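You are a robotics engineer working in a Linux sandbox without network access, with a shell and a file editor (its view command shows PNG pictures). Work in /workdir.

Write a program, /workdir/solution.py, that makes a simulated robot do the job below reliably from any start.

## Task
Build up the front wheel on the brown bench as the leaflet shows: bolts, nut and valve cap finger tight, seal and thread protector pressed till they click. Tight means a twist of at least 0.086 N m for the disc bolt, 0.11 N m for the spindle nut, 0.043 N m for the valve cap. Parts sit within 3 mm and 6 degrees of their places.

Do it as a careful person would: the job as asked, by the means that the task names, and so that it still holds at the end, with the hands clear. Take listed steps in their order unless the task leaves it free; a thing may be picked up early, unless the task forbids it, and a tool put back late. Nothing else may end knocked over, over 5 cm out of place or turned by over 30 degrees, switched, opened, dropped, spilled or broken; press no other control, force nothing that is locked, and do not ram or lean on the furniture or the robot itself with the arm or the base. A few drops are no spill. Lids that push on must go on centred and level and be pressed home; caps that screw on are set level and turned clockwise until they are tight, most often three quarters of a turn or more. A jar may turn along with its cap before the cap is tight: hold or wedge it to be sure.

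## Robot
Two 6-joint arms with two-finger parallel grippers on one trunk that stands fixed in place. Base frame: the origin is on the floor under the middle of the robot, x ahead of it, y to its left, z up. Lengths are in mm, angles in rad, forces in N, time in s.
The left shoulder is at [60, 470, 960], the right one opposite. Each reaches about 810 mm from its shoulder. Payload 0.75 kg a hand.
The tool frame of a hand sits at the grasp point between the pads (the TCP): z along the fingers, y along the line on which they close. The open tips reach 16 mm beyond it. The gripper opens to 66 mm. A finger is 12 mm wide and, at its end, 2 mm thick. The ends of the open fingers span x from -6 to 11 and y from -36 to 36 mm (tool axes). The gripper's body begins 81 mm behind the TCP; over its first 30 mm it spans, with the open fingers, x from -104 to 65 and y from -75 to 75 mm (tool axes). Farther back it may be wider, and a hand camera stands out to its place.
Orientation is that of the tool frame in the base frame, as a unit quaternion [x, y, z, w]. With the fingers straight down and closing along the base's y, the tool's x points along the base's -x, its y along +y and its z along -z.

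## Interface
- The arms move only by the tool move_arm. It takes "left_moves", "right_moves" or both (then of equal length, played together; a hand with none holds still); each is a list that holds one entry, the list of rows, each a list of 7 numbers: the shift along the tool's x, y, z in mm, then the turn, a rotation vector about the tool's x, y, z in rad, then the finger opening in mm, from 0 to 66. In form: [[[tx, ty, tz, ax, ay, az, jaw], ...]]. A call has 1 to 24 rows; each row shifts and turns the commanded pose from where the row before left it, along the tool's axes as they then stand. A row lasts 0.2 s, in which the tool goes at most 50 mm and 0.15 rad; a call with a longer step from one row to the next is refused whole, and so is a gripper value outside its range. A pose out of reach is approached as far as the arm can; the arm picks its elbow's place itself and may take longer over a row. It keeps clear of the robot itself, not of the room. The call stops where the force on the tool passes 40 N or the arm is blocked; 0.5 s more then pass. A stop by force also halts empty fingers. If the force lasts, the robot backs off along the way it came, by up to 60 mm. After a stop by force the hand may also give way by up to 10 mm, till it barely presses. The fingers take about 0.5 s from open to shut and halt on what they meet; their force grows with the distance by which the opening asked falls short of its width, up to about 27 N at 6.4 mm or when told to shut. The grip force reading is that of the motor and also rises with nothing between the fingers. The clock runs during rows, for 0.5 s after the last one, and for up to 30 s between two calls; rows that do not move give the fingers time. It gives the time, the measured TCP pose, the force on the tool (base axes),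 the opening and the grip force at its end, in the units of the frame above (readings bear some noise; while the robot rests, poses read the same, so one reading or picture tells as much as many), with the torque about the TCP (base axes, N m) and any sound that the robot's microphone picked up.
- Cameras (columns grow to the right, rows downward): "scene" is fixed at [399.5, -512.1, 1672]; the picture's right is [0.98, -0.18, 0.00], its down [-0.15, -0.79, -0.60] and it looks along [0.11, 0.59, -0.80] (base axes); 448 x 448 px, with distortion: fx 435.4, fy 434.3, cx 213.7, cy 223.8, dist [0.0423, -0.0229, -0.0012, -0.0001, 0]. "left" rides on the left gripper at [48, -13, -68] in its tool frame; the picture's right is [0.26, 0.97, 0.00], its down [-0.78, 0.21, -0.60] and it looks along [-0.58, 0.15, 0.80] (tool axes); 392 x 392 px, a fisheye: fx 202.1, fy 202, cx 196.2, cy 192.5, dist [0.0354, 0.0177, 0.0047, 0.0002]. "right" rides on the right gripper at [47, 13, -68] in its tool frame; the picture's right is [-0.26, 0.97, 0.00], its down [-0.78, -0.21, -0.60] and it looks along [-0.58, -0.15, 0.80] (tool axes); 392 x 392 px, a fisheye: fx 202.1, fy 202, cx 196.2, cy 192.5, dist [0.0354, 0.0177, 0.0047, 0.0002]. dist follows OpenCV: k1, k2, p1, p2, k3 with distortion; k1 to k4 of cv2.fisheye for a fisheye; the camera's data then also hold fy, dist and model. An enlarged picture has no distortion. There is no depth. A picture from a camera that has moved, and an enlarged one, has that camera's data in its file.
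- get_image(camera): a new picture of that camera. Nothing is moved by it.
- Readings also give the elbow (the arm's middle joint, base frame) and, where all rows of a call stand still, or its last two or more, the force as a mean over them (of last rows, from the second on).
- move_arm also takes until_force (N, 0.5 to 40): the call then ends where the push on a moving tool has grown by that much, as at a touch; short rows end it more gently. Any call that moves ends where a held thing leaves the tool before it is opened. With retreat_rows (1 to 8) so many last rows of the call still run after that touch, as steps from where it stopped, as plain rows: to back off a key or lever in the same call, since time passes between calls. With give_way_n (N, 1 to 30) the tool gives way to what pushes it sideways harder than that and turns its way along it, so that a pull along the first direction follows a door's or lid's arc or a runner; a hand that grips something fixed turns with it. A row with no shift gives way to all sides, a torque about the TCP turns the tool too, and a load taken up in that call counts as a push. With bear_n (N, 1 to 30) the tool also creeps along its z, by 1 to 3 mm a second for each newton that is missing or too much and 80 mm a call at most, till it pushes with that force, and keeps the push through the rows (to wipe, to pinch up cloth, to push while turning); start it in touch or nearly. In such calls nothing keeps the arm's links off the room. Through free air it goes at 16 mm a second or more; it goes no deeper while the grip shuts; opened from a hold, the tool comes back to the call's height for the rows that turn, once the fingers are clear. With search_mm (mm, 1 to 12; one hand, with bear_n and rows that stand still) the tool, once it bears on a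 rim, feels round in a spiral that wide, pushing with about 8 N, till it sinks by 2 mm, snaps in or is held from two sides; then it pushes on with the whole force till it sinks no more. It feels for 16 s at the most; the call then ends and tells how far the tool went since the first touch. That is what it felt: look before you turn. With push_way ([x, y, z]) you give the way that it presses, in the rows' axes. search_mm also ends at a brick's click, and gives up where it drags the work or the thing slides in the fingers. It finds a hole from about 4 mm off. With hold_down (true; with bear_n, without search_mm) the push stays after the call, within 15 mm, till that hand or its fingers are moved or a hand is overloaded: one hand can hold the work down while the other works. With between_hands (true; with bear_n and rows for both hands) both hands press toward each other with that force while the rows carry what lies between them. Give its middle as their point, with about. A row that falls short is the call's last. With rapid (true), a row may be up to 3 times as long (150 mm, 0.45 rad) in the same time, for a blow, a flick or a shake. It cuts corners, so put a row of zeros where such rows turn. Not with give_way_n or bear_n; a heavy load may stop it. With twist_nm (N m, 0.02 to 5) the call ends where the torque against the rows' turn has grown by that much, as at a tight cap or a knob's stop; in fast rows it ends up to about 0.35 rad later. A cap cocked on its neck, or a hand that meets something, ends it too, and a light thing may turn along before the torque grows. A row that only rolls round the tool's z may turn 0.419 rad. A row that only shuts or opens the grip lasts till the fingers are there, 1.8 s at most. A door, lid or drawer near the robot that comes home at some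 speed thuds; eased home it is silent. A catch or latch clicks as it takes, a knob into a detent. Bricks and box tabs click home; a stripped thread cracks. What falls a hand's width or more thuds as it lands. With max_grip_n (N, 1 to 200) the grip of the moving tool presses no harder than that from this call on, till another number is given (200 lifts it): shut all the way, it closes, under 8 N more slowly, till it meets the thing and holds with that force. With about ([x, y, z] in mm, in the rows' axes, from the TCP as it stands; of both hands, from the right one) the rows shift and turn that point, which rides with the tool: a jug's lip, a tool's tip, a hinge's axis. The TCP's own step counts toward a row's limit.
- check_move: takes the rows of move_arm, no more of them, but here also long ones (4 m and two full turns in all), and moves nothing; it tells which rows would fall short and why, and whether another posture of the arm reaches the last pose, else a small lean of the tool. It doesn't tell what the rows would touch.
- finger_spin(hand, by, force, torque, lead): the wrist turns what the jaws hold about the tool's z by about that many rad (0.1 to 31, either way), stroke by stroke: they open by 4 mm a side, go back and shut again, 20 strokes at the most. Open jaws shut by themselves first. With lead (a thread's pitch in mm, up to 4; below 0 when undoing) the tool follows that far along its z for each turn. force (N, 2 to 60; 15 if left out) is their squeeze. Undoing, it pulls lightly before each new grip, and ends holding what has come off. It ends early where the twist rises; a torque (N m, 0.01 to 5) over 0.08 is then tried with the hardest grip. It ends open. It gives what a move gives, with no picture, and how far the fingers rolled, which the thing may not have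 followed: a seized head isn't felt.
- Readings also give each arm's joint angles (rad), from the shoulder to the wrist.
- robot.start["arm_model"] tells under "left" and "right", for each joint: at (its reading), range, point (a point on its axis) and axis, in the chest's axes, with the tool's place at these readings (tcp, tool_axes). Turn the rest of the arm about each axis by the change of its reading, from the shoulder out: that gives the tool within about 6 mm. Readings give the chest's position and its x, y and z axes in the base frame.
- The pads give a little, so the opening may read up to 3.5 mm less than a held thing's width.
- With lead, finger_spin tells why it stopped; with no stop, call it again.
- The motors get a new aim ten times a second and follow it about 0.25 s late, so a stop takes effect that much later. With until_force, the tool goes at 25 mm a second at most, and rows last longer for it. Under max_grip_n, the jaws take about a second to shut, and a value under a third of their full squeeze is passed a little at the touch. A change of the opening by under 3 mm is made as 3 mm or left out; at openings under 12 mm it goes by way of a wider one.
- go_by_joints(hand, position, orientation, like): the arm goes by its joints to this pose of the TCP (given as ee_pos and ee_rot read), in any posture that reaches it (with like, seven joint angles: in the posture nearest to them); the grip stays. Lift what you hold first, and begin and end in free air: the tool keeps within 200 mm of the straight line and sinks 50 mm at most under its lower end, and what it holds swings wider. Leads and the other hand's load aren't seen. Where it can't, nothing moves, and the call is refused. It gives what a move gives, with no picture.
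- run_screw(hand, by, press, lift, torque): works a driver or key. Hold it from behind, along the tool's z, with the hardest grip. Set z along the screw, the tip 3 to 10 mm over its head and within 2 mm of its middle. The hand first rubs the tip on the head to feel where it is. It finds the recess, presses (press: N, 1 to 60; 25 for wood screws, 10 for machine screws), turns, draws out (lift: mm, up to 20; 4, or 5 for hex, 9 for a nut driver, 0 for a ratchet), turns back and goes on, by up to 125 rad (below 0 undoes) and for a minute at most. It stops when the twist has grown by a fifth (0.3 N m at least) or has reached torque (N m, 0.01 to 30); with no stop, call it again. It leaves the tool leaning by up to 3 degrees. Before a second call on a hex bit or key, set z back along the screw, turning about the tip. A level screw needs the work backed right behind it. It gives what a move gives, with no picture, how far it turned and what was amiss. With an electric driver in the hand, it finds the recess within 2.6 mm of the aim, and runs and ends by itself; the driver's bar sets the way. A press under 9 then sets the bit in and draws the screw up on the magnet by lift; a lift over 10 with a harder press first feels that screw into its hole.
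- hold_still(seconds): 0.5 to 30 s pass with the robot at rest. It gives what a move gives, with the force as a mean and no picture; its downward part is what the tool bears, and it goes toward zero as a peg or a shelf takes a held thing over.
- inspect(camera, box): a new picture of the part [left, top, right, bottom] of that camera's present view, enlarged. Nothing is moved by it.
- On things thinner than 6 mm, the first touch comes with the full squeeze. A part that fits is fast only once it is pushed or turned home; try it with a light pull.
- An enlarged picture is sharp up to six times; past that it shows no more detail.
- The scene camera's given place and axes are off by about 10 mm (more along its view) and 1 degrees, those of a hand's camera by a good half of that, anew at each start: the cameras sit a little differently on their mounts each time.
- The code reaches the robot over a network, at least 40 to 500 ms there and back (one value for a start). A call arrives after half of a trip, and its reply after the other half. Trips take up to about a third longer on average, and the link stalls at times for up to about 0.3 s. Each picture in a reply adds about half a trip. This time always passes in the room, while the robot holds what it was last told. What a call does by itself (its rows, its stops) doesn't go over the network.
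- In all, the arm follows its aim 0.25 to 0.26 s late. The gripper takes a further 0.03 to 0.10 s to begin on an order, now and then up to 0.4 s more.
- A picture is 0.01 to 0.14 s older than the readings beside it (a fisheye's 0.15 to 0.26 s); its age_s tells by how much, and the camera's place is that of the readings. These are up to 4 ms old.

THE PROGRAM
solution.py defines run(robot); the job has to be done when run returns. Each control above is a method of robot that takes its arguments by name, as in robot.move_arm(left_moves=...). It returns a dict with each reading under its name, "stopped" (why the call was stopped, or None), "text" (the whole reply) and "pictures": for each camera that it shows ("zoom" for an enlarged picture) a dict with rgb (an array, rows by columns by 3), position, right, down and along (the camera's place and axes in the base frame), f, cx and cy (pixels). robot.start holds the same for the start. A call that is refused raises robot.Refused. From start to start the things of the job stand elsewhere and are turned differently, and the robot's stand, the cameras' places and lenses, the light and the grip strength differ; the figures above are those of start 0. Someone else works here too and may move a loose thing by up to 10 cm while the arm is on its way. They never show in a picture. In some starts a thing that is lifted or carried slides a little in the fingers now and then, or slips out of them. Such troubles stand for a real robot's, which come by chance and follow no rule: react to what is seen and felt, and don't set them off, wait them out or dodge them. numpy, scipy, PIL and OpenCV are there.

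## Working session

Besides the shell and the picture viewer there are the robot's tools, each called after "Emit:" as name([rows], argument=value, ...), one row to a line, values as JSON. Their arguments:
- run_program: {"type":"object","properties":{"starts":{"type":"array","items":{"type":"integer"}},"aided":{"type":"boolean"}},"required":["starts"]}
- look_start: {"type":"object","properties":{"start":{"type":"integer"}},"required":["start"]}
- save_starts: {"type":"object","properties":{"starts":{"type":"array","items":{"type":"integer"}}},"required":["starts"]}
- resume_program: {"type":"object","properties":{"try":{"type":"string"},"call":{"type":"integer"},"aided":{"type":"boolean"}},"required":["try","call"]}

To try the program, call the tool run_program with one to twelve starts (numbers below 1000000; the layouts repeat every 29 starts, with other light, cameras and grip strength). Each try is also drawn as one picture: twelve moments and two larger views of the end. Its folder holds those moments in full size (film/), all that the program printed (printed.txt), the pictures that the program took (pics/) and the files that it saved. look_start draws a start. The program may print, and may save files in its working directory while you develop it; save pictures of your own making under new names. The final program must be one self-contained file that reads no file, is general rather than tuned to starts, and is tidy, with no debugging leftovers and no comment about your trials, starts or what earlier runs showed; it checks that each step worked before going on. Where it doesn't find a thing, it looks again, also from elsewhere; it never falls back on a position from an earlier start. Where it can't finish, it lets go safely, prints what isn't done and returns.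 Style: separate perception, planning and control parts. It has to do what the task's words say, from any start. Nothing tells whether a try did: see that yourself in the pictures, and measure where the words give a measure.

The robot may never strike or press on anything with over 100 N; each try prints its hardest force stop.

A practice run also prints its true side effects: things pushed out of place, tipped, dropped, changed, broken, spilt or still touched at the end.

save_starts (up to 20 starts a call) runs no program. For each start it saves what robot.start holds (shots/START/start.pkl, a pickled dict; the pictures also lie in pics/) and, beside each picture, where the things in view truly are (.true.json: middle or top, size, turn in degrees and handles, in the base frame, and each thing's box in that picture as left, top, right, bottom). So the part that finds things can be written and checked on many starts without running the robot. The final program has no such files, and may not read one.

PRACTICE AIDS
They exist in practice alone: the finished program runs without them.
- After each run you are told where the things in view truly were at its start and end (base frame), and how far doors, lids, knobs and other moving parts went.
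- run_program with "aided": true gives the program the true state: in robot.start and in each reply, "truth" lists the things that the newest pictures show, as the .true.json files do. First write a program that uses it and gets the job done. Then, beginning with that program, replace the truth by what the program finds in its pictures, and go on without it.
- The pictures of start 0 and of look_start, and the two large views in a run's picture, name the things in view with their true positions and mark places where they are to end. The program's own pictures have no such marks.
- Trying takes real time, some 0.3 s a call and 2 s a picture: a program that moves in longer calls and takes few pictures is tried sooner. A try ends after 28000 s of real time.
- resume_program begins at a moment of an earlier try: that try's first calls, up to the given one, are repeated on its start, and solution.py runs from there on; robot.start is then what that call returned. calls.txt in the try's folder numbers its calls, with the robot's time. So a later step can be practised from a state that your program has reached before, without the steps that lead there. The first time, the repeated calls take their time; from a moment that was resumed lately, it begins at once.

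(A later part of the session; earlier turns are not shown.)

Emit:
run_program(starts=[29,3,17,15,13,11,2,5,1,9,21,26], aided=true)

```text
start 29: the program ran to its end; ended at 1761 s after 1321 calls; force stops 0; side effects: none; picture: runs/060_start29/film.png
truly, at the start (base frame, mm): long distance tube middle [605.0, -216.0, 770.0], turned 5.0 degrees; ball bearing middle [557.0, -161.0, 746.0], turned -123.0 degrees; brake disc middle [609.0, 601.0, 758.0], turned -96.0 degrees; short collar middle [415.0, -240.0, 751.0], turned -30.0 degrees; spindle washer middle [407.0, -109.0, 755.0], turned -89.0 degrees; dust seal middle [467.0, -157.0, 744.0], turned 0.0 degrees; disc bolt middle [477.0, -286.0, 758.0], turned -84.0 degrees; disc bolt middle [516.0, -282.0, 758.0], turned -84.0 degrees; disc bolt middle [556.0, -277.0, 758.0], turned -84.0 degrees; disc bolt middle [596.0, -273.0, 758.0], turned -84.0 degrees; spindle nut middle [413.0, -48.0, 745.0], turned -99.0 degrees; thread protector middle [409.0, 464.0, 748.0], turned -111.0 degrees; valve cap middle [412.0, -11.0, 748.0], turned -55.0 degrees; washer peg middle [407.0, -109.0, 749.0], turned -89.0 degrees; bolt block middle [536.0, -280.0, 750.0], turned -84.0 degrees; red lead middle [479.0, -450.0, 743.0]
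truly, at the end (base frame, mm): brake disc middle [609.0, 601.0, 758.0], turned -96.0 degrees; short collar middle [415.0, -240.0, 751.0], turned -30.0 degrees; spindle washer middle [407.0, -109.0, 755.0], turned -89.0 degrees; dust seal middle [705.0, 180.0, 867.0], turned -83.0 degrees; disc bolt middle [477.0, -286.0, 758.0], turned -84.0 degrees; disc bolt middle [516.0, -282.0, 758.0], turned -84.0 degrees; disc bolt middle [596.0, -273.0, 758.0], turned -84.0 degrees; spindle nut middle [413.0, -48.0, 745.0], turned -99.0 degrees; thread protector middle [409.0, 464.0, 748.0], turned -111.0 degrees; valve cap middle [412.0, -11.0, 748.0], turned -55.0 degrees; bolt block middle [536.0, -280.0, 750.0], turned -84.0 degrees; red plug middle [576.0, -428.0, 746.0], turned -90.0 degrees; red lead middle [479.0, -450.0, 743.0]; green lead middle [479.0, -549.0, 743.0]; washer peg middle [407.0, -109.0, 749.0], turned -89.0 degrees; disc rest middle [609.0, 601.0, 748.0], turned -6.0 degrees
0@83 1@245 [340 371s] TROUBLE the left arm can't take a pose that the step needs @follow<move<settle<enter
2@394 3@525 [580 725s] TROUBLE the left arm was stopped in row 1 (left hand): the held thing left the tool; the commanded pose is now the measured one @bear_with<settle<enter<start
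[594 745s] TROUBLE the dust seal isn't in the fingers @check_grip<see_hold<put<set_down
[950 1243s] TROUBLE the dust seal isn't to be seen @seek<recover
[967 1268s] TROUBLE the dust seal isn't where it was @see<take<fetch<fetch
[1321 1761s] TROUBLE the dust seal isn't to be seen @seek<recover
[1321 1761s] seek:136 < recover:165 < carry_out:28 < run:11 Trouble("the dust seal isn't to be seen")

start 3: the program ran to its end; ended at 476 s after 405 calls; force stops 0; side effects: none; picture: runs/060_start3/film.png
truly, at the start (base frame, mm): long distance tube middle [343.0, -255.0, 770.0], turned 37.0 degrees; ball bearing middle [487.0, -191.0, 746.0], turned 165.0 degrees; brake disc middle [475.0, 580.0, 758.0], turned -66.0 degrees; short collar middle [386.0, -321.0, 751.0], turned -171.0 degrees; spindle washer middle [364.0, -169.0, 755.0], turned -88.0 degrees; dust seal middle [412.0, -244.0, 744.0], turned -97.0 degrees; disc bolt middle [478.0, -266.0, 758.0], turned -104.0 degrees; disc bolt middle [517.0, -276.0, 758.0], turned -104.0 degrees; disc bolt middle [555.0, -285.0, 758.0], turned -104.0 degrees; disc bolt middle [594.0, -295.0, 758.0], turned -104.0 degrees; spindle nut middle [425.0, -161.0, 745.0], turned -76.0 degrees; thread protector middle [423.0, 396.0, 748.0], turned -90.0 degrees; valve cap middle [354.0, 13.0, 748.0], turned -96.0 degrees; red lead middle [429.0, -500.0, 743.0]; washer peg middle [364.0, -169.0, 749.0], turned -88.0 degrees; red plug middle [526.0, -478.0, 746.0], turned -90.0 degrees
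truly, at the end (base frame, mm): long distance tube middle [655.0, 130.0, 820.0], turned 46.0 degrees; ball bearing middle [487.0, -191.0, 746.0], turned 165.0 degrees; brake disc middle [475.0, 580.0, 758.0], turned -66.0 degrees; short collar middle [386.0, -321.0, 751.0], turned -171.0 degrees; spindle washer middle [364.0, -169.0, 755.0], turned -88.0 degrees; dust seal middle [412.0, -244.0, 744.0], turned -97.0 degrees; disc bolt middle [478.0, -266.0, 758.0], turned -104.0 degrees; disc bolt middle [517.0, -276.0, 758.0], turned -104.0 degrees; disc bolt middle [555.0, -285.0, 758.0], turned -104.0 degrees; disc bolt middle [594.0, -295.0, 758.0], turned -104.0 degrees; spindle nut middle [425.0, -161.0, 745.0], turned -76.0 degrees; thread protector middle [423.0, 396.0, 748.0], turned -90.0 degrees; valve cap middle [354.0, 13.0, 748.0], turned -96.0 degrees; bench wheel middle [655.0, 130.0, 826.0], turned -90.0 degrees; red lead middle [429.0, -500.0, 743.0]; leaflet middle [896.0, 94.0, 1033.0], turned -90.0 degrees
0@87 1@257 [326 383s] TROUBLE the distance tube isn't to be seen in its place @see_height<check_seat<slip_on
[346 407s] TROUBLE the distance tube isn't to be seen in its place @see_height<check_seat<slip_on
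[366 430s] TROUBLE the distance tube isn't to be seen in its place @see_height<check_seat<slip_on
[386 453s] TROUBLE the distance tube isn't to be seen in its place @see_height<check_seat<slip_on
[405 476s] TROUBLE the distance tube isn't to be seen in its place @see_height<check_seat<slip_on
[405 476s] see_height:105 < check_seat:108 < slip_on:117 < carry_out:29 < run:11 Trouble("the distance tube isn't to be seen in its place")

start 17: the program ran to its end; ended at 3049 s after 2137 calls; force stops 0; side effects: none; picture: runs/060_start17/film.png
truly, at the start (base frame, mm): long distance tube middle [694.0, -184.0, 770.0], turned -13.0 degrees; ball bearing middle [390.0, -155.0, 746.0], turned -80.0 degrees; brake disc middle [521.0, 679.0, 758.0], turned -94.0 degrees; short collar middle [385.0, 64.0, 751.0], turned -88.0 degrees; spindle washer middle [504.0, -131.0, 755.0], turned -83.0 degrees; dust seal middle [449.0, -144.0, 744.0], turned -89.0 degrees; disc bolt middle [416.0, -213.0, 749.0], turned -142.0 degrees; disc bolt middle [513.0, -211.0, 758.0], turned -84.0 degrees; disc bolt middle [553.0, -207.0, 758.0], turned -84.0 degrees; disc bolt middle [593.0, -203.0, 758.0], turned -84.0 degrees; spindle nut middle [537.0, -73.0, 745.0], turned -60.0 degrees; thread protector middle [478.0, 493.0, 748.0], turned -92.0 degrees; valve cap middle [412.0, 138.0, 748.0], turned -83.0 degrees; washer peg middle [504.0, -131.0, 749.0], turned -83.0 degrees; bolt block middle [533.0, -209.0, 750.0], turned -84.0 degrees; red lead middle [479.0, -400.0, 743.0]
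truly, at the end (base frame, mm): ball bearing middle [705.0, 229.0, 856.0], turned -42.0 degrees; brake disc middle [706.0, 230.0, 867.0], turned -180.0 degrees; short collar middle [412.0, 12.0, 751.0], turned -93.0 degrees; spindle washer middle [504.0, -131.0, 755.0], turned -83.0 degrees; dust seal middle [705.0, 230.0, 866.0], turned -32.0 degrees; disc bolt middle [416.0, -213.0, 749.0], turned -142.0 degrees; disc bolt middle [733.0, 258.0, 866.0], turned -99.0 degrees; disc bolt middle [677.0, 202.0, 866.0], turned -89.0 degrees; disc bolt middle [733.0, 202.0, 866.0], turned -104.0 degrees; spindle nut middle [537.0, -73.0, 745.0], turned -60.0 degrees; washer peg middle [504.0, -131.0, 749.0], turned -83.0 degrees; bolt block middle [533.0, -209.0, 750.0], turned -84.0 degrees; green lead middle [479.0, -499.0, 743.0]; red lead middle [479.0, -400.0, 743.0]; green plug middle [576.0, -476.0, 746.0], turned -90.0 degrees; red plug middle [576.0, -424.0, 746.0], turned -90.0 degrees
0@86 1@592 [665 724s] TROUBLE the distance tube stands proud of its seat @check_seat<slip_on
[684 746s] TROUBLE the distance tube isn't to be seen in its place @see_height<check_seat<slip_on
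2@699 3@818 4@914 5@1014 6@1304 7@1630 8@1906 [1945 2767s] TROUBLE no free way to the disc bolt @hover<take<ferry_to_stand<fetch
[1998 2839s] TROUBLE no free way to the disc bolt @hover<take<ferry_to_stand<fetch
[2044 2905s] TROUBLE no free way to the disc bolt @hover<take<ferry_to_stand<fetch
[2090 2975s] TROUBLE no free way to the disc bolt @hover<take<ferry_to_stand<fetch
[2137 3049s] TROUBLE no free way to the disc bolt @hover<take<ferry_to_stand<fetch
[2137 3049s] hover:50 < take:82 < ferry_to_stand:221 < fetch:178 < fetch:26 < fit_bolt:238 < carry_out:29 < run:11 Trouble('no free way to the disc bolt')

start 15: the program ran to its end; ended at 1988 s after 1324 calls; force stops 0; side effects: none; picture: runs/060_start15/film.png
truly, at the start (base frame, mm): long distance tube middle [386.0, -248.0, 770.0], turned 176.0 degrees; ball bearing middle [677.0, -89.0, 746.0], turned -81.0 degrees; brake disc middle [555.0, 645.0, 758.0], turned -93.0 degrees; short collar middle [647.0, -213.0, 751.0], turned -44.0 degrees; spindle washer middle [359.0, -21.0, 755.0], turned -105.0 degrees; dust seal middle [387.0, -166.0, 744.0], turned -64.0 degrees; disc bolt middle [462.0, -173.0, 758.0], turned -88.0 degrees; disc bolt middle [502.0, -171.0, 758.0], turned -88.0 degrees; disc bolt middle [542.0, -169.0, 758.0], turned -88.0 degrees; disc bolt middle [582.0, -168.0, 758.0], turned -88.0 degrees; spindle nut middle [491.0, -65.0, 745.0], turned -98.0 degrees; thread protector middle [369.0, 528.0, 748.0], turned -84.0 degrees; valve cap middle [352.0, 125.0, 748.0], turned -54.0 degrees; washer peg middle [359.0, -21.0, 749.0], turned -105.0 degrees; bolt block middle [522.0, -170.0, 750.0], turned -88.0 degrees; red lead middle [429.0, -400.0,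 743.0]
truly, at the end (base frame, mm): long distance tube middle [654.0, 230.0, 820.0], turned -130.0 degrees; ball bearing middle [655.0, 230.0, 856.0], turned -100.0 degrees; brake disc middle [655.0, 230.0, 867.0], turned 180.0 degrees; short collar middle [420.0, -61.0, 751.0], turned 21.0 degrees; spindle washer middle [359.0, -21.0, 755.0], turned -105.0 degrees; dust seal middle [655.0, 230.0, 866.0], turned -12.0 degrees; disc bolt middle [633.0, 203.0, 873.0], turned -33.0 degrees; disc bolt middle [683.0, 202.0, 866.0], turned -46.0 degrees; disc bolt middle [582.0, -168.0, 758.0], turned -88.0 degrees; spindle nut middle [491.0, -65.0, 745.0], turned -98.0 degrees; thread protector middle [369.0, 528.0, 748.0], turned -84.0 degrees; valve cap middle [352.0, 125.0, 748.0], turned -54.0 degrees; bench wheel middle [655.0, 230.0, 826.0], turned -90.0 degrees; leaflet middle [894.0, 230.0, 1033.0], turned -90.0 degrees; green lead middle [429.0, -499.0, 743.0]; red lead middle [429.0, -400.0, 743.0]
0@89 1@264 2@336 3@455 4@533 5@620 6@876 7@1120 [1200 1841s] TROUBLE the disc bolt doesn't come tight @screw<fit_bolt
[1246 1904s] TROUBLE the disc bolt doesn't come tight @screw<fit_bolt
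[1278 1937s] TROUBLE the disc bolt doesn't come tight @screw<fit_bolt
[1302 1964s] TROUBLE the disc bolt doesn't come tight @screw<fit_bolt
[1324 1988s] TROUBLE the disc bolt doesn't come tight @screw<fit_bolt
[1324 1988s] screw:227 < fit_bolt:239 < carry_out:29 < run:11 Trouble("the disc bolt doesn't come tight")

start 13: the program ran to its end; ended at 1046 s after 832 calls; force stops 19, the hardest at 42 N; side effects: none; picture: runs/060_start13/film.png
truly, at the start (base frame, mm): long distance tube middle [671.0, -289.0, 770.0], turned -98.0 degrees; ball bearing middle [509.0, -223.0, 746.0], turned -101.0 degrees; brake disc middle [489.0, 551.0, 758.0], turned -94.0 degrees; short collar middle [292.0, 63.0, 751.0], turned 150.0 degrees; spindle washer middle [320.0, -164.0, 755.0], turned -84.0 degrees; dust seal middle [411.0, -198.0, 744.0], turned -78.0 degrees; disc bolt middle [378.0, -288.0, 758.0], turned -101.0 degrees; disc bolt middle [417.0, -295.0, 758.0], turned -101.0 degrees; disc bolt middle [457.0, -303.0, 758.0], turned -101.0 degrees; disc bolt middle [496.0, -310.0, 758.0], turned -101.0 degrees; spindle nut middle [353.0, 7.0, 745.0], turned -100.0 degrees; thread protector middle [335.0, 426.0, 748.0], turned -63.0 degrees; valve cap middle [302.0, 5.0, 748.0], turned -100.0 degrees; washer peg middle [320.0, -164.0, 749.0], turned -84.0 degrees; bolt block middle [437.0, -299.0, 750.0], turned -101.0 degrees; bench wheel middle [605.0, 130.0, 826.0], turned -90.0 degrees
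truly, at the end (base frame, mm): ball bearing middle [605.0, 130.0, 856.0], turned -72.0 degrees; brake disc middle [601.0, 123.0, 871.0], turned -91.0 degrees; short collar middle [292.0, 63.0, 751.0], turned 150.0 degrees; spindle washer middle [320.0, -164.0, 755.0], turned -84.0 degrees; dust seal middle [605.0, 130.0, 866.0], turned -23.0 degrees; disc bolt middle [378.0, -288.0, 758.0], turned -101.0 degrees; disc bolt middle [417.0, -295.0, 758.0], turned -101.0 degrees; disc bolt middle [457.0, -303.0, 758.0], turned -101.0 degrees; disc bolt middle [496.0, -310.0, 758.0], turned -101.0 degrees; spindle nut middle [353.0, 7.0, 745.0], turned -100.0 degrees; thread protector middle [335.0, 426.0, 748.0], turned -63.0 degrees; valve cap middle [302.0, 5.0, 748.0], turned -100.0 degrees; bench wheel middle [605.0, 130.0, 826.0], turned -90.0 degrees; red lead middle [379.0, -500.0, 743.0]; red plug middle [476.0, -478.0, 746.0], turned -90.0 degrees; leaflet middle [845.0, 110.0, 1033.0], turned -91.0 degrees
0@87 1@261 2@328 3@479 4@567 [583 746s] TROUBLE the brake disc isn't in the fingers @check_grip<bring<fit
[699 886s] TROUBLE the left arm was stopped in row 8 (left hand): the force on the tool passed its limit at 40 N (the readings are from after the stop); the commanded pose is now the measured one @bear_with<travel<set_down<bring
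[793 1007s] TROUBLE the brake disc isn't in the fingers @check_grip<bring<fit
[813 1027s] TROUBLE the wheel's hub isn't to be seen @watch_wheel<recover
[832 1046s] TROUBLE the wheel's hub isn't to be seen @watch_wheel<recover
[832 1046s] watch_wheel:67 < recover:163 < carry_out:28 < run:11 Trouble("the wheel's hub isn't to be seen")

start 11: the program ran to its end; ended at 1090 s after 890 calls; force stops 0; side effects: none; picture: runs/060_start11/film.png
truly, at the start (base frame, mm): long distance tube middle [635.0, -215.0, 770.0], turned 125.0 degrees; ball bearing middle [292.0, -279.0, 746.0], turned 17.0 degrees; brake disc middle [521.0, 628.0, 758.0], turned -65.0 degrees; short collar middle [297.0, -214.0, 751.0], turned -90.0 degrees; spindle washer middle [411.0, -122.0, 755.0], turned -90.0 degrees; dust seal middle [353.0, -149.0, 744.0], turned -101.0 degrees; disc bolt middle [355.0, -269.0, 758.0], turned -92.0 degrees; disc bolt middle [395.0, -271.0, 758.0], turned -92.0 degrees; disc bolt middle [435.0, -272.0, 758.0], turned -92.0 degrees; disc bolt middle [475.0, -274.0, 758.0], turned -92.0 degrees; spindle nut middle [328.0, -27.0, 745.0], turned -109.0 degrees; thread protector middle [335.0, 341.0, 748.0], turned -82.0 degrees; valve cap middle [309.0, 24.0, 748.0], turned -85.0 degrees; bolt block middle [415.0, -271.0, 750.0], turned -92.0 degrees; washer peg middle [411.0, -122.0, 749.0], turned -90.0 degrees; red lead middle [379.0, -450.0, 743.0]
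truly, at the end (base frame, mm): ball bearing middle [605.0, 180.0, 856.0], turned 110.0 degrees; brake disc middle [605.0, 180.0, 867.0], turned 0.0 degrees; short collar middle [297.0, -214.0, 751.0], turned -90.0 degrees; spindle washer middle [411.0, -122.0, 755.0], turned -90.0 degrees; dust seal middle [605.0, 180.0, 866.0], turned -75.0 degrees; disc bolt middle [635.0, 160.0, 875.0], turned 0.0 degrees; disc bolt middle [395.0, -271.0, 758.0], turned -92.0 degrees; disc bolt middle [435.0, -272.0, 758.0], turned -92.0 degrees; disc bolt middle [475.0, -274.0, 758.0], turned -92.0 degrees; spindle nut middle [328.0, -27.0, 745.0], turned -109.0 degrees; thread protector middle [335.0, 341.0, 748.0], turned -82.0 degrees; valve cap middle [309.0, 24.0, 748.0], turned -85.0 degrees; bench wheel middle [605.0, 180.0, 826.0], turned -90.0 degrees; leaflet middle [844.0, 180.0, 1033.0], turned -90.0 degrees; red lead middle [379.0, -450.0, 743.0]; green lead middle [379.0, -549.0, 743.0]
0@86 1@269 2@337 3@445 [469 597s] TROUBLE the dust seal isn't in the fingers @check_grip<take<fetch<fetch
4@591 5@709 [794 986s] TROUBLE the disc bolt doesn't come tight @screw<fit_bolt
[824 1018s] TROUBLE the disc bolt doesn't come tight @screw<fit_bolt
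[846 1042s] TROUBLE the disc bolt doesn't come tight @screw<fit_bolt
[868 1066s] TROUBLE the disc bolt doesn't come tight @screw<fit_bolt
[890 1090s] TROUBLE the disc bolt doesn't come tight @screw<fit_bolt
[890 1090s] screw:227 < fit_bolt:239 < carry_out:29 < run:11 Trouble("the disc bolt doesn't come tight")

start 2: the program ran to its end; ended at 1168 s after 930 calls; force stops 8, the hardest at 40 N; side effects: none; picture: runs/060_start2/film.png
truly, at the start (base frame, mm): long distance tube middle [300.0, -192.0, 770.0], turned 108.0 degrees; ball bearing middle [597.0, -174.0, 746.0], turned 109.0 degrees; brake disc middle [554.0, 683.0, 758.0], turned -77.0 degrees; short collar middle [284.0, -24.0, 751.0], turned 137.0 degrees; spindle washer middle [339.0, -70.0, 755.0], turned -85.0 degrees; dust seal middle [325.0, -130.0, 744.0], turned -17.0 degrees; disc bolt middle [357.0, -196.0, 758.0], turned -105.0 degrees; disc bolt middle [396.0, -206.0, 758.0], turned -105.0 degrees; disc bolt middle [435.0, -217.0, 758.0], turned -105.0 degrees; disc bolt middle [473.0, -227.0, 758.0], turned -105.0 degrees; spindle nut middle [455.0, -94.0, 745.0], turned -76.0 degrees; valve cap middle [321.0, 26.0, 748.0], turned -86.0 degrees; washer peg middle [339.0, -70.0, 749.0], turned -85.0 degrees; bolt block middle [415.0, -211.0, 750.0], turned -105.0 degrees; red lead middle [379.0, -400.0, 743.0]; red plug middle [476.0, -378.0, 746.0], turned -90.0 degrees
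truly, at the end (base frame, mm): long distance tube middle [605.0, 230.0, 820.0], turned 156.0 degrees; ball bearing middle [605.0, 230.0, 856.0], turned -137.0 degrees; brake disc middle [605.0, 229.0, 867.0], turned 180.0 degrees; short collar middle [284.0, -25.0, 751.0], turned 137.0 degrees; spindle washer middle [339.0, -70.0, 755.0], turned -85.0 degrees; dust seal middle [605.0, 230.0, 866.0], turned 55.0 degrees; disc bolt middle [357.0, -197.0, 758.0], turned -105.0 degrees; disc bolt middle [633.0, 208.0, 873.0], turned 43.0 degrees; disc bolt middle [434.0, -217.0, 758.0], turned -105.0 degrees; disc bolt middle [473.0, -228.0, 758.0], turned -105.0 degrees; spindle nut middle [455.0, -94.0, 745.0], turned -76.0 degrees; valve cap middle [321.0, 26.0, 748.0], turned -86.0 degrees; bench wheel middle [605.0, 230.0, 826.0], turned -90.0 degrees; leaflet middle [847.0, 272.0, 1033.0], turned -91.0 degrees; green lead middle [379.0, -499.0, 743.0]; red lead middle [379.0, -400.0, 743.0]
0@84 1@261 2@306 3@432 4@518 [553 699s] TROUBLE the left arm was stopped in row 4 (left hand): the force on the tool passed its limit at 40 N (the readings are from after the stop); the commanded pose is now the measured one @bear_with<travel<set_down<bring
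5@739 [825 1047s] TROUBLE the disc bolt doesn't come tight @screw<fit_bolt
[849 1072s] TROUBLE the disc bolt doesn't come tight @screw<fit_bolt
[884 1121s] TROUBLE the disc bolt doesn't come tight @screw<fit_bolt
[908 1145s] TROUBLE the disc bolt doesn't come tight @screw<fit_bolt
[930 1168s] TROUBLE the disc bolt doesn't come tight @screw<fit_bolt
[930 1168s] screw:227 < fit_bolt:239 < carry_out:29 < run:11 Trouble("the disc bolt doesn't come tight")

start 5: the program ran to its end; ended at 2318 s after 1506 calls; force stops 0; side effects: none; picture: runs/060_start5/film.png
truly, at the start (base frame, mm): long distance tube middle [449.0, -93.0, 770.0], turned 180.0 degrees; ball bearing middle [509.0, -177.0, 746.0], turned 66.0 degrees; brake disc middle [463.0, 709.0, 758.0], turned -76.0 degrees; short collar middle [553.0, -124.0, 751.0], turned 176.0 degrees; spindle washer middle [311.0, 37.0, 755.0], turned -86.0 degrees; dust seal middle [322.0, -50.0, 744.0], turned -116.0 degrees; disc bolt middle [313.0, -158.0, 758.0], turned -91.0 degrees; disc bolt middle [353.0, -159.0, 758.0], turned -91.0 degrees; disc bolt middle [393.0, -160.0, 758.0], turned -91.0 degrees; disc bolt middle [433.0, -161.0, 758.0], turned -91.0 degrees; spindle nut middle [402.0, -32.0, 745.0], turned -65.0 degrees; thread protector middle [353.0, 405.0, 748.0], turned -53.0 degrees; valve cap middle [302.0, 137.0, 748.0], turned -68.0 degrees; washer peg middle [311.0, 37.0, 749.0], turned -86.0 degrees; bolt block middle [373.0, -160.0, 750.0], turned -91.0 degrees; red lead middle [379.0, -350.0, 743.0]
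truly, at the end (base frame, mm): brake disc middle [605.0, 280.0, 867.0], turned -180.0 degrees; short collar middle [562.0, -187.0, 751.0], turned 5.0 degrees; spindle washer middle [311.0, 37.0, 755.0], turned -86.0 degrees; dust seal middle [605.0, 280.0, 866.0], turned -63.0 degrees; disc bolt middle [313.0, -158.0, 758.0], turned -91.0 degrees; disc bolt middle [353.0, -159.0, 758.0], turned -91.0 degrees; disc bolt middle [393.0, -160.0, 758.0], turned -91.0 degrees; spindle nut middle [402.0, -32.0, 745.0], turned -65.0 degrees; valve cap middle [302.0, 137.0, 748.0], turned -68.0 degrees; bolt block middle [373.0, -160.0, 750.0], turned -91.0 degrees; red plug middle [476.0, -328.0, 746.0], turned -90.0 degrees; red plug middle [476.0, -374.0, 746.0], turned -90.0 degrees; washer peg middle [311.0, 37.0, 749.0], turned -86.0 degrees; red lead middle [379.0, -350.0, 743.0]; green plug middle [476.0, -426.0, 746.0], turned -90.0 degrees; bench wheel middle [605.0, 280.0, 826.0], turned -90.0 degrees
0@86 1@261 2@304 [322 439s] TROUBLE the ball bearing isn't in the fingers @check_grip<take<ferry<fetch
3@497 4@555 5@658 [679 989s] TROUBLE the right arm was stopped in row 4 (right hand): the held thing left the tool; the commanded pose is now the measured one @bear_with<travel<glance_ahead<set_down
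[1075 1611s] TROUBLE the short collar isn't to be seen @seek<recover
[1093 1653s] TROUBLE the short collar isn't where it was @see<take<ferry<ferry_to_stand
[1488 2272s] TROUBLE the short collar isn't to be seen @seek<recover
[1506 2318s] TROUBLE the short collar isn't where it was @see<take<ferry<ferry_to_stand
[1506 2318s] see:58 < take:83 < ferry:190 < ferry_to_stand:218 < fetch:178 < fetch:26 < fit_bolt:238 < carry_out:29 < run:11 Lost("the short collar isn't where it was")

start 1: the program ran to its end; ended at 1289 s after 940 calls; force stops 0; side effects: none; picture: runs/060_start1/film.png
truly, at the start (base frame, mm): long distance tube middle [582.0, -202.0, 770.0], turned 144.0 degrees; ball bearing middle [393.0, -163.0, 746.0], turned 161.0 degrees; brake disc middle [430.0, 626.0, 758.0], turned -67.0 degrees; short collar middle [232.0, -97.0, 751.0], turned 157.0 degrees; spindle washer middle [280.0, -110.0, 755.0], turned -90.0 degrees; dust seal middle [318.0, -162.0, 744.0], turned -88.0 degrees; disc bolt middle [296.0, -239.0, 758.0], turned -111.0 degrees; disc bolt middle [333.0, -254.0, 758.0], turned -111.0 degrees; disc bolt middle [370.0, -268.0, 758.0], turned -111.0 degrees; disc bolt middle [408.0, -282.0, 758.0], turned -111.0 degrees; spindle nut middle [300.0, 87.0, 745.0], turned -90.0 degrees; thread protector middle [270.0, 391.0, 748.0], turned -120.0 degrees; valve cap middle [260.0, 23.0, 748.0], turned -65.0 degrees; washer peg middle [280.0, -110.0, 749.0], turned -90.0 degrees; bench wheel middle [555.0, 180.0, 826.0], turned -90.0 degrees; bolt block middle [352.0, -261.0, 750.0], turned -111.0 degrees
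truly, at the end (base frame, mm): ball bearing middle [555.0, 180.0, 856.0], turned 134.0 degrees; brake disc middle [556.0, 179.0, 867.0], turned 180.0 degrees; short collar middle [232.0, -97.0, 751.0], turned 157.0 degrees; spindle washer middle [280.0, -110.0, 755.0], turned -90.0 degrees; dust seal middle [555.0, 180.0, 866.0], turned 167.0 degrees; disc bolt middle [296.0, -239.0, 758.0], turned -111.0 degrees; disc bolt middle [333.0, -254.0, 758.0], turned -111.0 degrees; disc bolt middle [370.0, -268.0, 758.0], turned -111.0 degrees; disc bolt middle [408.0, -282.0, 758.0], turned -111.0 degrees; spindle nut middle [300.0, 87.0, 745.0], turned -90.0 degrees; thread protector middle [270.0, 391.0, 748.0], turned -120.0 degrees; valve cap middle [260.0, 23.0, 748.0], turned -65.0 degrees; bolt block middle [352.0, -261.0, 750.0], turned -111.0 degrees; washer peg middle [280.0, -110.0, 749.0], turned -90.0 degrees; red lead middle [329.0, -450.0, 743.0]; red plug middle [426.0, -428.0, 746.0], turned -90.0 degrees
0@87 1@253 2@321 [431 592s] TROUBLE the ball bearing stands proud of its seat @check_seat<fit_bearing
3@466 4@549 5@685 [697 928s] TROUBLE the disc bolt isn't where it was @see<take<ferry_to_stand<fetch
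[759 1019s] TROUBLE the disc bolt isn't where it was @see<take<ferry_to_stand<fetch
[820 1109s] TROUBLE the disc bolt isn't where it was @see<take<ferry_to_stand<fetch
[879 1198s] TROUBLE the disc bolt isn't where it was @see<take<ferry_to_stand<fetch
[940 1288s] TROUBLE the disc bolt isn't where it was @see<take<ferry_to_stand<fetch
[940 1288s] see:58 < take:83 < ferry_to_stand:221 < fetch:178 < fetch:26 < fit_bolt:238 < carry_out:29 < run:11 Lost("the disc bolt isn't where it was")

start 9: the program ran to its end; ended at 3709 s after 2216 calls; force stops 0; side effects: none; picture: runs/060_start9/film.png
truly, at the start (base frame, mm): long distance tube middle [574.0, -144.0, 770.0], turned -12.0 degrees; ball bearing middle [516.0, -49.0, 746.0], turned -40.0 degrees; brake disc middle [486.0, 771.0, 758.0], turned -107.0 degrees; short collar middle [557.0, -104.0, 751.0], turned -161.0 degrees; spindle washer middle [414.0, -20.0, 755.0], turned -63.0 degrees; dust seal middle [312.0, -1.0, 744.0], turned -100.0 degrees; disc bolt middle [321.0, -86.0, 758.0], turned -106.0 degrees; disc bolt middle [360.0, -97.0, 758.0], turned -106.0 degrees; disc bolt middle [398.0, -109.0, 758.0], turned -106.0 degrees; disc bolt middle [437.0, -120.0, 758.0], turned -106.0 degrees; spindle nut middle [369.0, 206.0, 745.0], turned -85.0 degrees; valve cap middle [295.0, 196.0, 748.0], turned -93.0 degrees; bolt block middle [379.0, -103.0, 750.0], turned -106.0 degrees; washer peg middle [414.0, -20.0, 749.0], turned -63.0 degrees; red lead middle [379.0, -300.0, 743.0]; bench wheel middle [605.0, 330.0, 826.0], turned -90.0 degrees
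truly, at the end (base frame, mm): ball bearing middle [606.0, 330.0, 856.0], turned 55.0 degrees; brake disc middle [606.0, 330.0, 867.0], turned 180.0 degrees; short collar middle [605.0, 330.0, 873.0], turned -88.0 degrees; spindle washer middle [605.0, 331.0, 885.0], turned -23.0 degrees; dust seal middle [605.0, 330.0, 866.0], turned -59.0 degrees; disc bolt middle [577.0, 302.0, 866.0], turned -165.0 degrees; disc bolt middle [633.0, 302.0, 866.0], turned -113.0 degrees; disc bolt middle [633.0, 358.0, 866.0], turned -133.0 degrees; disc bolt middle [577.0, 358.0, 866.0], turned -16.0 degrees; spindle nut middle [605.0, 330.0, 892.0], turned 107.0 degrees; thread protector middle [605.0, 330.0, 908.0], turned -48.0 degrees; valve cap middle [434.0, 315.0, 876.0], turned -116.0 degrees; green lead middle [379.0, -399.0, 743.0]; white plug middle [476.0, -474.0, 746.0], turned -90.0 degrees; green plug middle [476.0, -422.0, 746.0], turned -90.0 degrees; green plug middle [476.0, -376.0, 746.0], turned -90.0 degrees
0@86 1@253 [276 380s] TROUBLE the distance tube isn't in the fingers @check_grip<take<ferry<fetch
2@398 3@536 4@590 5@675 6@1070 7@1347 8@1504 9@1733 10@1771 11@1815 [1838 3008s] TROUBLE the left arm was stopped in row 10 (left hand): the held thing left the tool; the commanded pose is now the measured one @bear_with<travel<put<set_down
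12@2066 13@2162 14@2208 ALL DONE

start 21: the program ran to its end; ended at 3091 s after 2004 calls; force stops 0; side effects: none; picture: runs/060_start21/film.png
truly, at the start (base frame, mm): long distance tube middle [636.0, -79.0, 770.0], turned 55.0 degrees; ball bearing middle [484.0, -66.0, 746.0], turned -126.0 degrees; brake disc middle [479.0, 718.0, 758.0], turned -71.0 degrees; short collar middle [311.0, -153.0, 751.0], turned -22.0 degrees; spindle washer middle [362.0, -11.0, 755.0], turned -92.0 degrees; dust seal middle [277.0, -44.0, 744.0], turned -57.0 degrees; disc bolt middle [370.0, -164.0, 758.0], turned -77.0 degrees; disc bolt middle [409.0, -155.0, 758.0], turned -77.0 degrees; disc bolt middle [448.0, -146.0, 758.0], turned -77.0 degrees; disc bolt middle [487.0, -137.0, 758.0], turned -77.0 degrees; spindle nut middle [323.0, 162.0, 745.0], turned -109.0 degrees; thread protector middle [255.0, 531.0, 748.0], turned -92.0 degrees; valve cap middle [262.0, 108.0, 748.0], turned -102.0 degrees; bolt block middle [429.0, -151.0, 750.0], turned -77.0 degrees; washer peg middle [362.0, -11.0, 749.0], turned -92.0 degrees; red lead middle [329.0, -350.0, 743.0]
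truly, at the end (base frame, mm): ball bearing middle [555.0, 278.0, 856.0], turned -74.0 degrees; brake disc middle [556.0, 278.0, 867.0], turned 180.0 degrees; short collar middle [555.0, 278.0, 873.0], turned 60.0 degrees; spindle washer middle [555.0, 278.0, 885.0], turned -132.0 degrees; dust seal middle [556.0, 278.0, 866.0], turned -1.0 degrees; disc bolt middle [584.0, 250.0, 866.0], turned 4.0 degrees; disc bolt middle [528.0, 306.0, 866.0], turned -25.0 degrees; disc bolt middle [528.0, 250.0, 866.0], turned -22.0 degrees; disc bolt middle [583.0, 306.0, 866.0], turned -80.0 degrees; spindle nut middle [556.0, 278.0, 892.0], turned -170.0 degrees; thread protector middle [255.0, 531.0, 748.0], turned -92.0 degrees; valve cap middle [262.0, 108.0, 748.0], turned -102.0 degrees; bench wheel middle [556.0, 278.0, 826.0], turned -90.0 degrees; leaflet middle [794.0, 280.0, 1033.0], turned -90.0 degrees; green lead middle [329.0, -449.0, 743.0]; green plug middle [426.0, -472.0, 746.0], turned -90.0 degrees
0@85 1@256 2@322 3@458 4@517 5@679 6@1054 7@1256 8@1438 9@1620 10@1664 11@1698 [1876 2912s] TROUBLE the spindle nut doesn't come tight @screw<fit_nut
[1908 2960s] TROUBLE the spindle nut doesn't come tight @screw<fit_nut
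[1940 3003s] TROUBLE the spindle nut doesn't come tight @screw<fit_nut
[1972 3047s] TROUBLE the spindle nut doesn't come tight @screw<fit_nut
[2004 3091s] TROUBLE the spindle nut doesn't come tight @screw<fit_nut
[2004 3091s] screw:227 < fit_nut:244 < carry_out:29 < run:11 Trouble("the spindle nut doesn't come tight")

start 26: the program ran to its end; ended at 1844 s after 1194 calls; force stops 0; side effects: none; picture: runs/060_start26/film.png
truly, at the start (base frame, mm): long distance tube middle [417.0, -129.0, 770.0], turned 144.0 degrees; ball bearing middle [264.0, -201.0, 746.0], turned 9.0 degrees; brake disc middle [372.0, 677.0, 758.0], turned -76.0 degrees; short collar middle [381.0, -84.0, 751.0], turned -117.0 degrees; spindle washer middle [280.0, -60.0, 755.0], turned -90.0 degrees; dust seal middle [342.0, -148.0, 744.0], turned 177.0 degrees; disc bolt middle [344.0, -222.0, 758.0], turned -94.0 degrees; disc bolt middle [384.0, -225.0, 758.0], turned -94.0 degrees; disc bolt middle [424.0, -227.0, 758.0], turned -94.0 degrees; disc bolt middle [464.0, -230.0, 758.0], turned -94.0 degrees; spindle nut middle [286.0, 2.0, 745.0], turned -92.0 degrees; thread protector middle [283.0, 369.0, 748.0], turned -92.0 degrees; valve cap middle [260.0, 196.0, 748.0], turned -66.0 degrees; washer peg middle [280.0, -60.0, 749.0], turned -90.0 degrees; bolt block middle [404.0, -226.0, 750.0], turned -94.0 degrees; bench wheel middle [555.0, 230.0, 826.0], turned -90.0 degrees
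truly, at the end (base frame, mm): long distance tube middle [555.0, 230.0, 820.0], turned -152.0 degrees; ball bearing middle [555.0, 230.0, 856.0], turned 93.0 degrees; brake disc middle [555.0, 230.0, 867.0], turned 180.0 degrees; short collar middle [276.0, 59.0, 751.0], turned -31.0 degrees; spindle washer middle [280.0, -60.0, 755.0], turned -90.0 degrees; dust seal middle [555.0, 230.0, 866.0], turned 130.0 degrees; disc bolt middle [583.0, 202.0, 866.0], turned 45.0 degrees; disc bolt middle [385.0, -224.0, 758.0], turned -94.0 degrees; disc bolt middle [588.0, 253.0, 798.0], turned 130.0 degrees; disc bolt middle [464.0, -229.0, 758.0], turned -94.0 degrees; spindle nut middle [286.0, 2.0, 745.0], turned -92.0 degrees; thread protector middle [283.0, 369.0, 748.0], turned -92.0 degrees; valve cap middle [260.0, 196.0, 748.0], turned -66.0 degrees; bench wheel middle [555.0, 230.0, 826.0], turned -90.0 degrees; leaflet middle [793.0, 224.0, 1033.0], turned -90.0 degrees; green lead middle [329.0, -499.0, 743.0]
0@87 1@261 2@331 3@462 4@568 5@668 [675 950s] TROUBLE the short collar isn't where it was @see<take<ferry<ferry_to_stand
6@1008 [1108 1726s] TROUBLE the disc bolt doesn't come tight @screw<fit_bolt
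[1131 1758s] TROUBLE the disc bolt doesn't come tight @screw<fit_bolt
[1152 1787s] TROUBLE the disc bolt doesn't come tight @screw<fit_bolt
[1173 1815s] TROUBLE the disc bolt doesn't come tight @screw<fit_bolt
[1194 1844s] TROUBLE the disc bolt doesn't come tight @screw<fit_bolt
[1194 1844s] screw:227 < fit_bolt:239 < carry_out:29 < run:11 Trouble("the disc bolt doesn't come tight")
```

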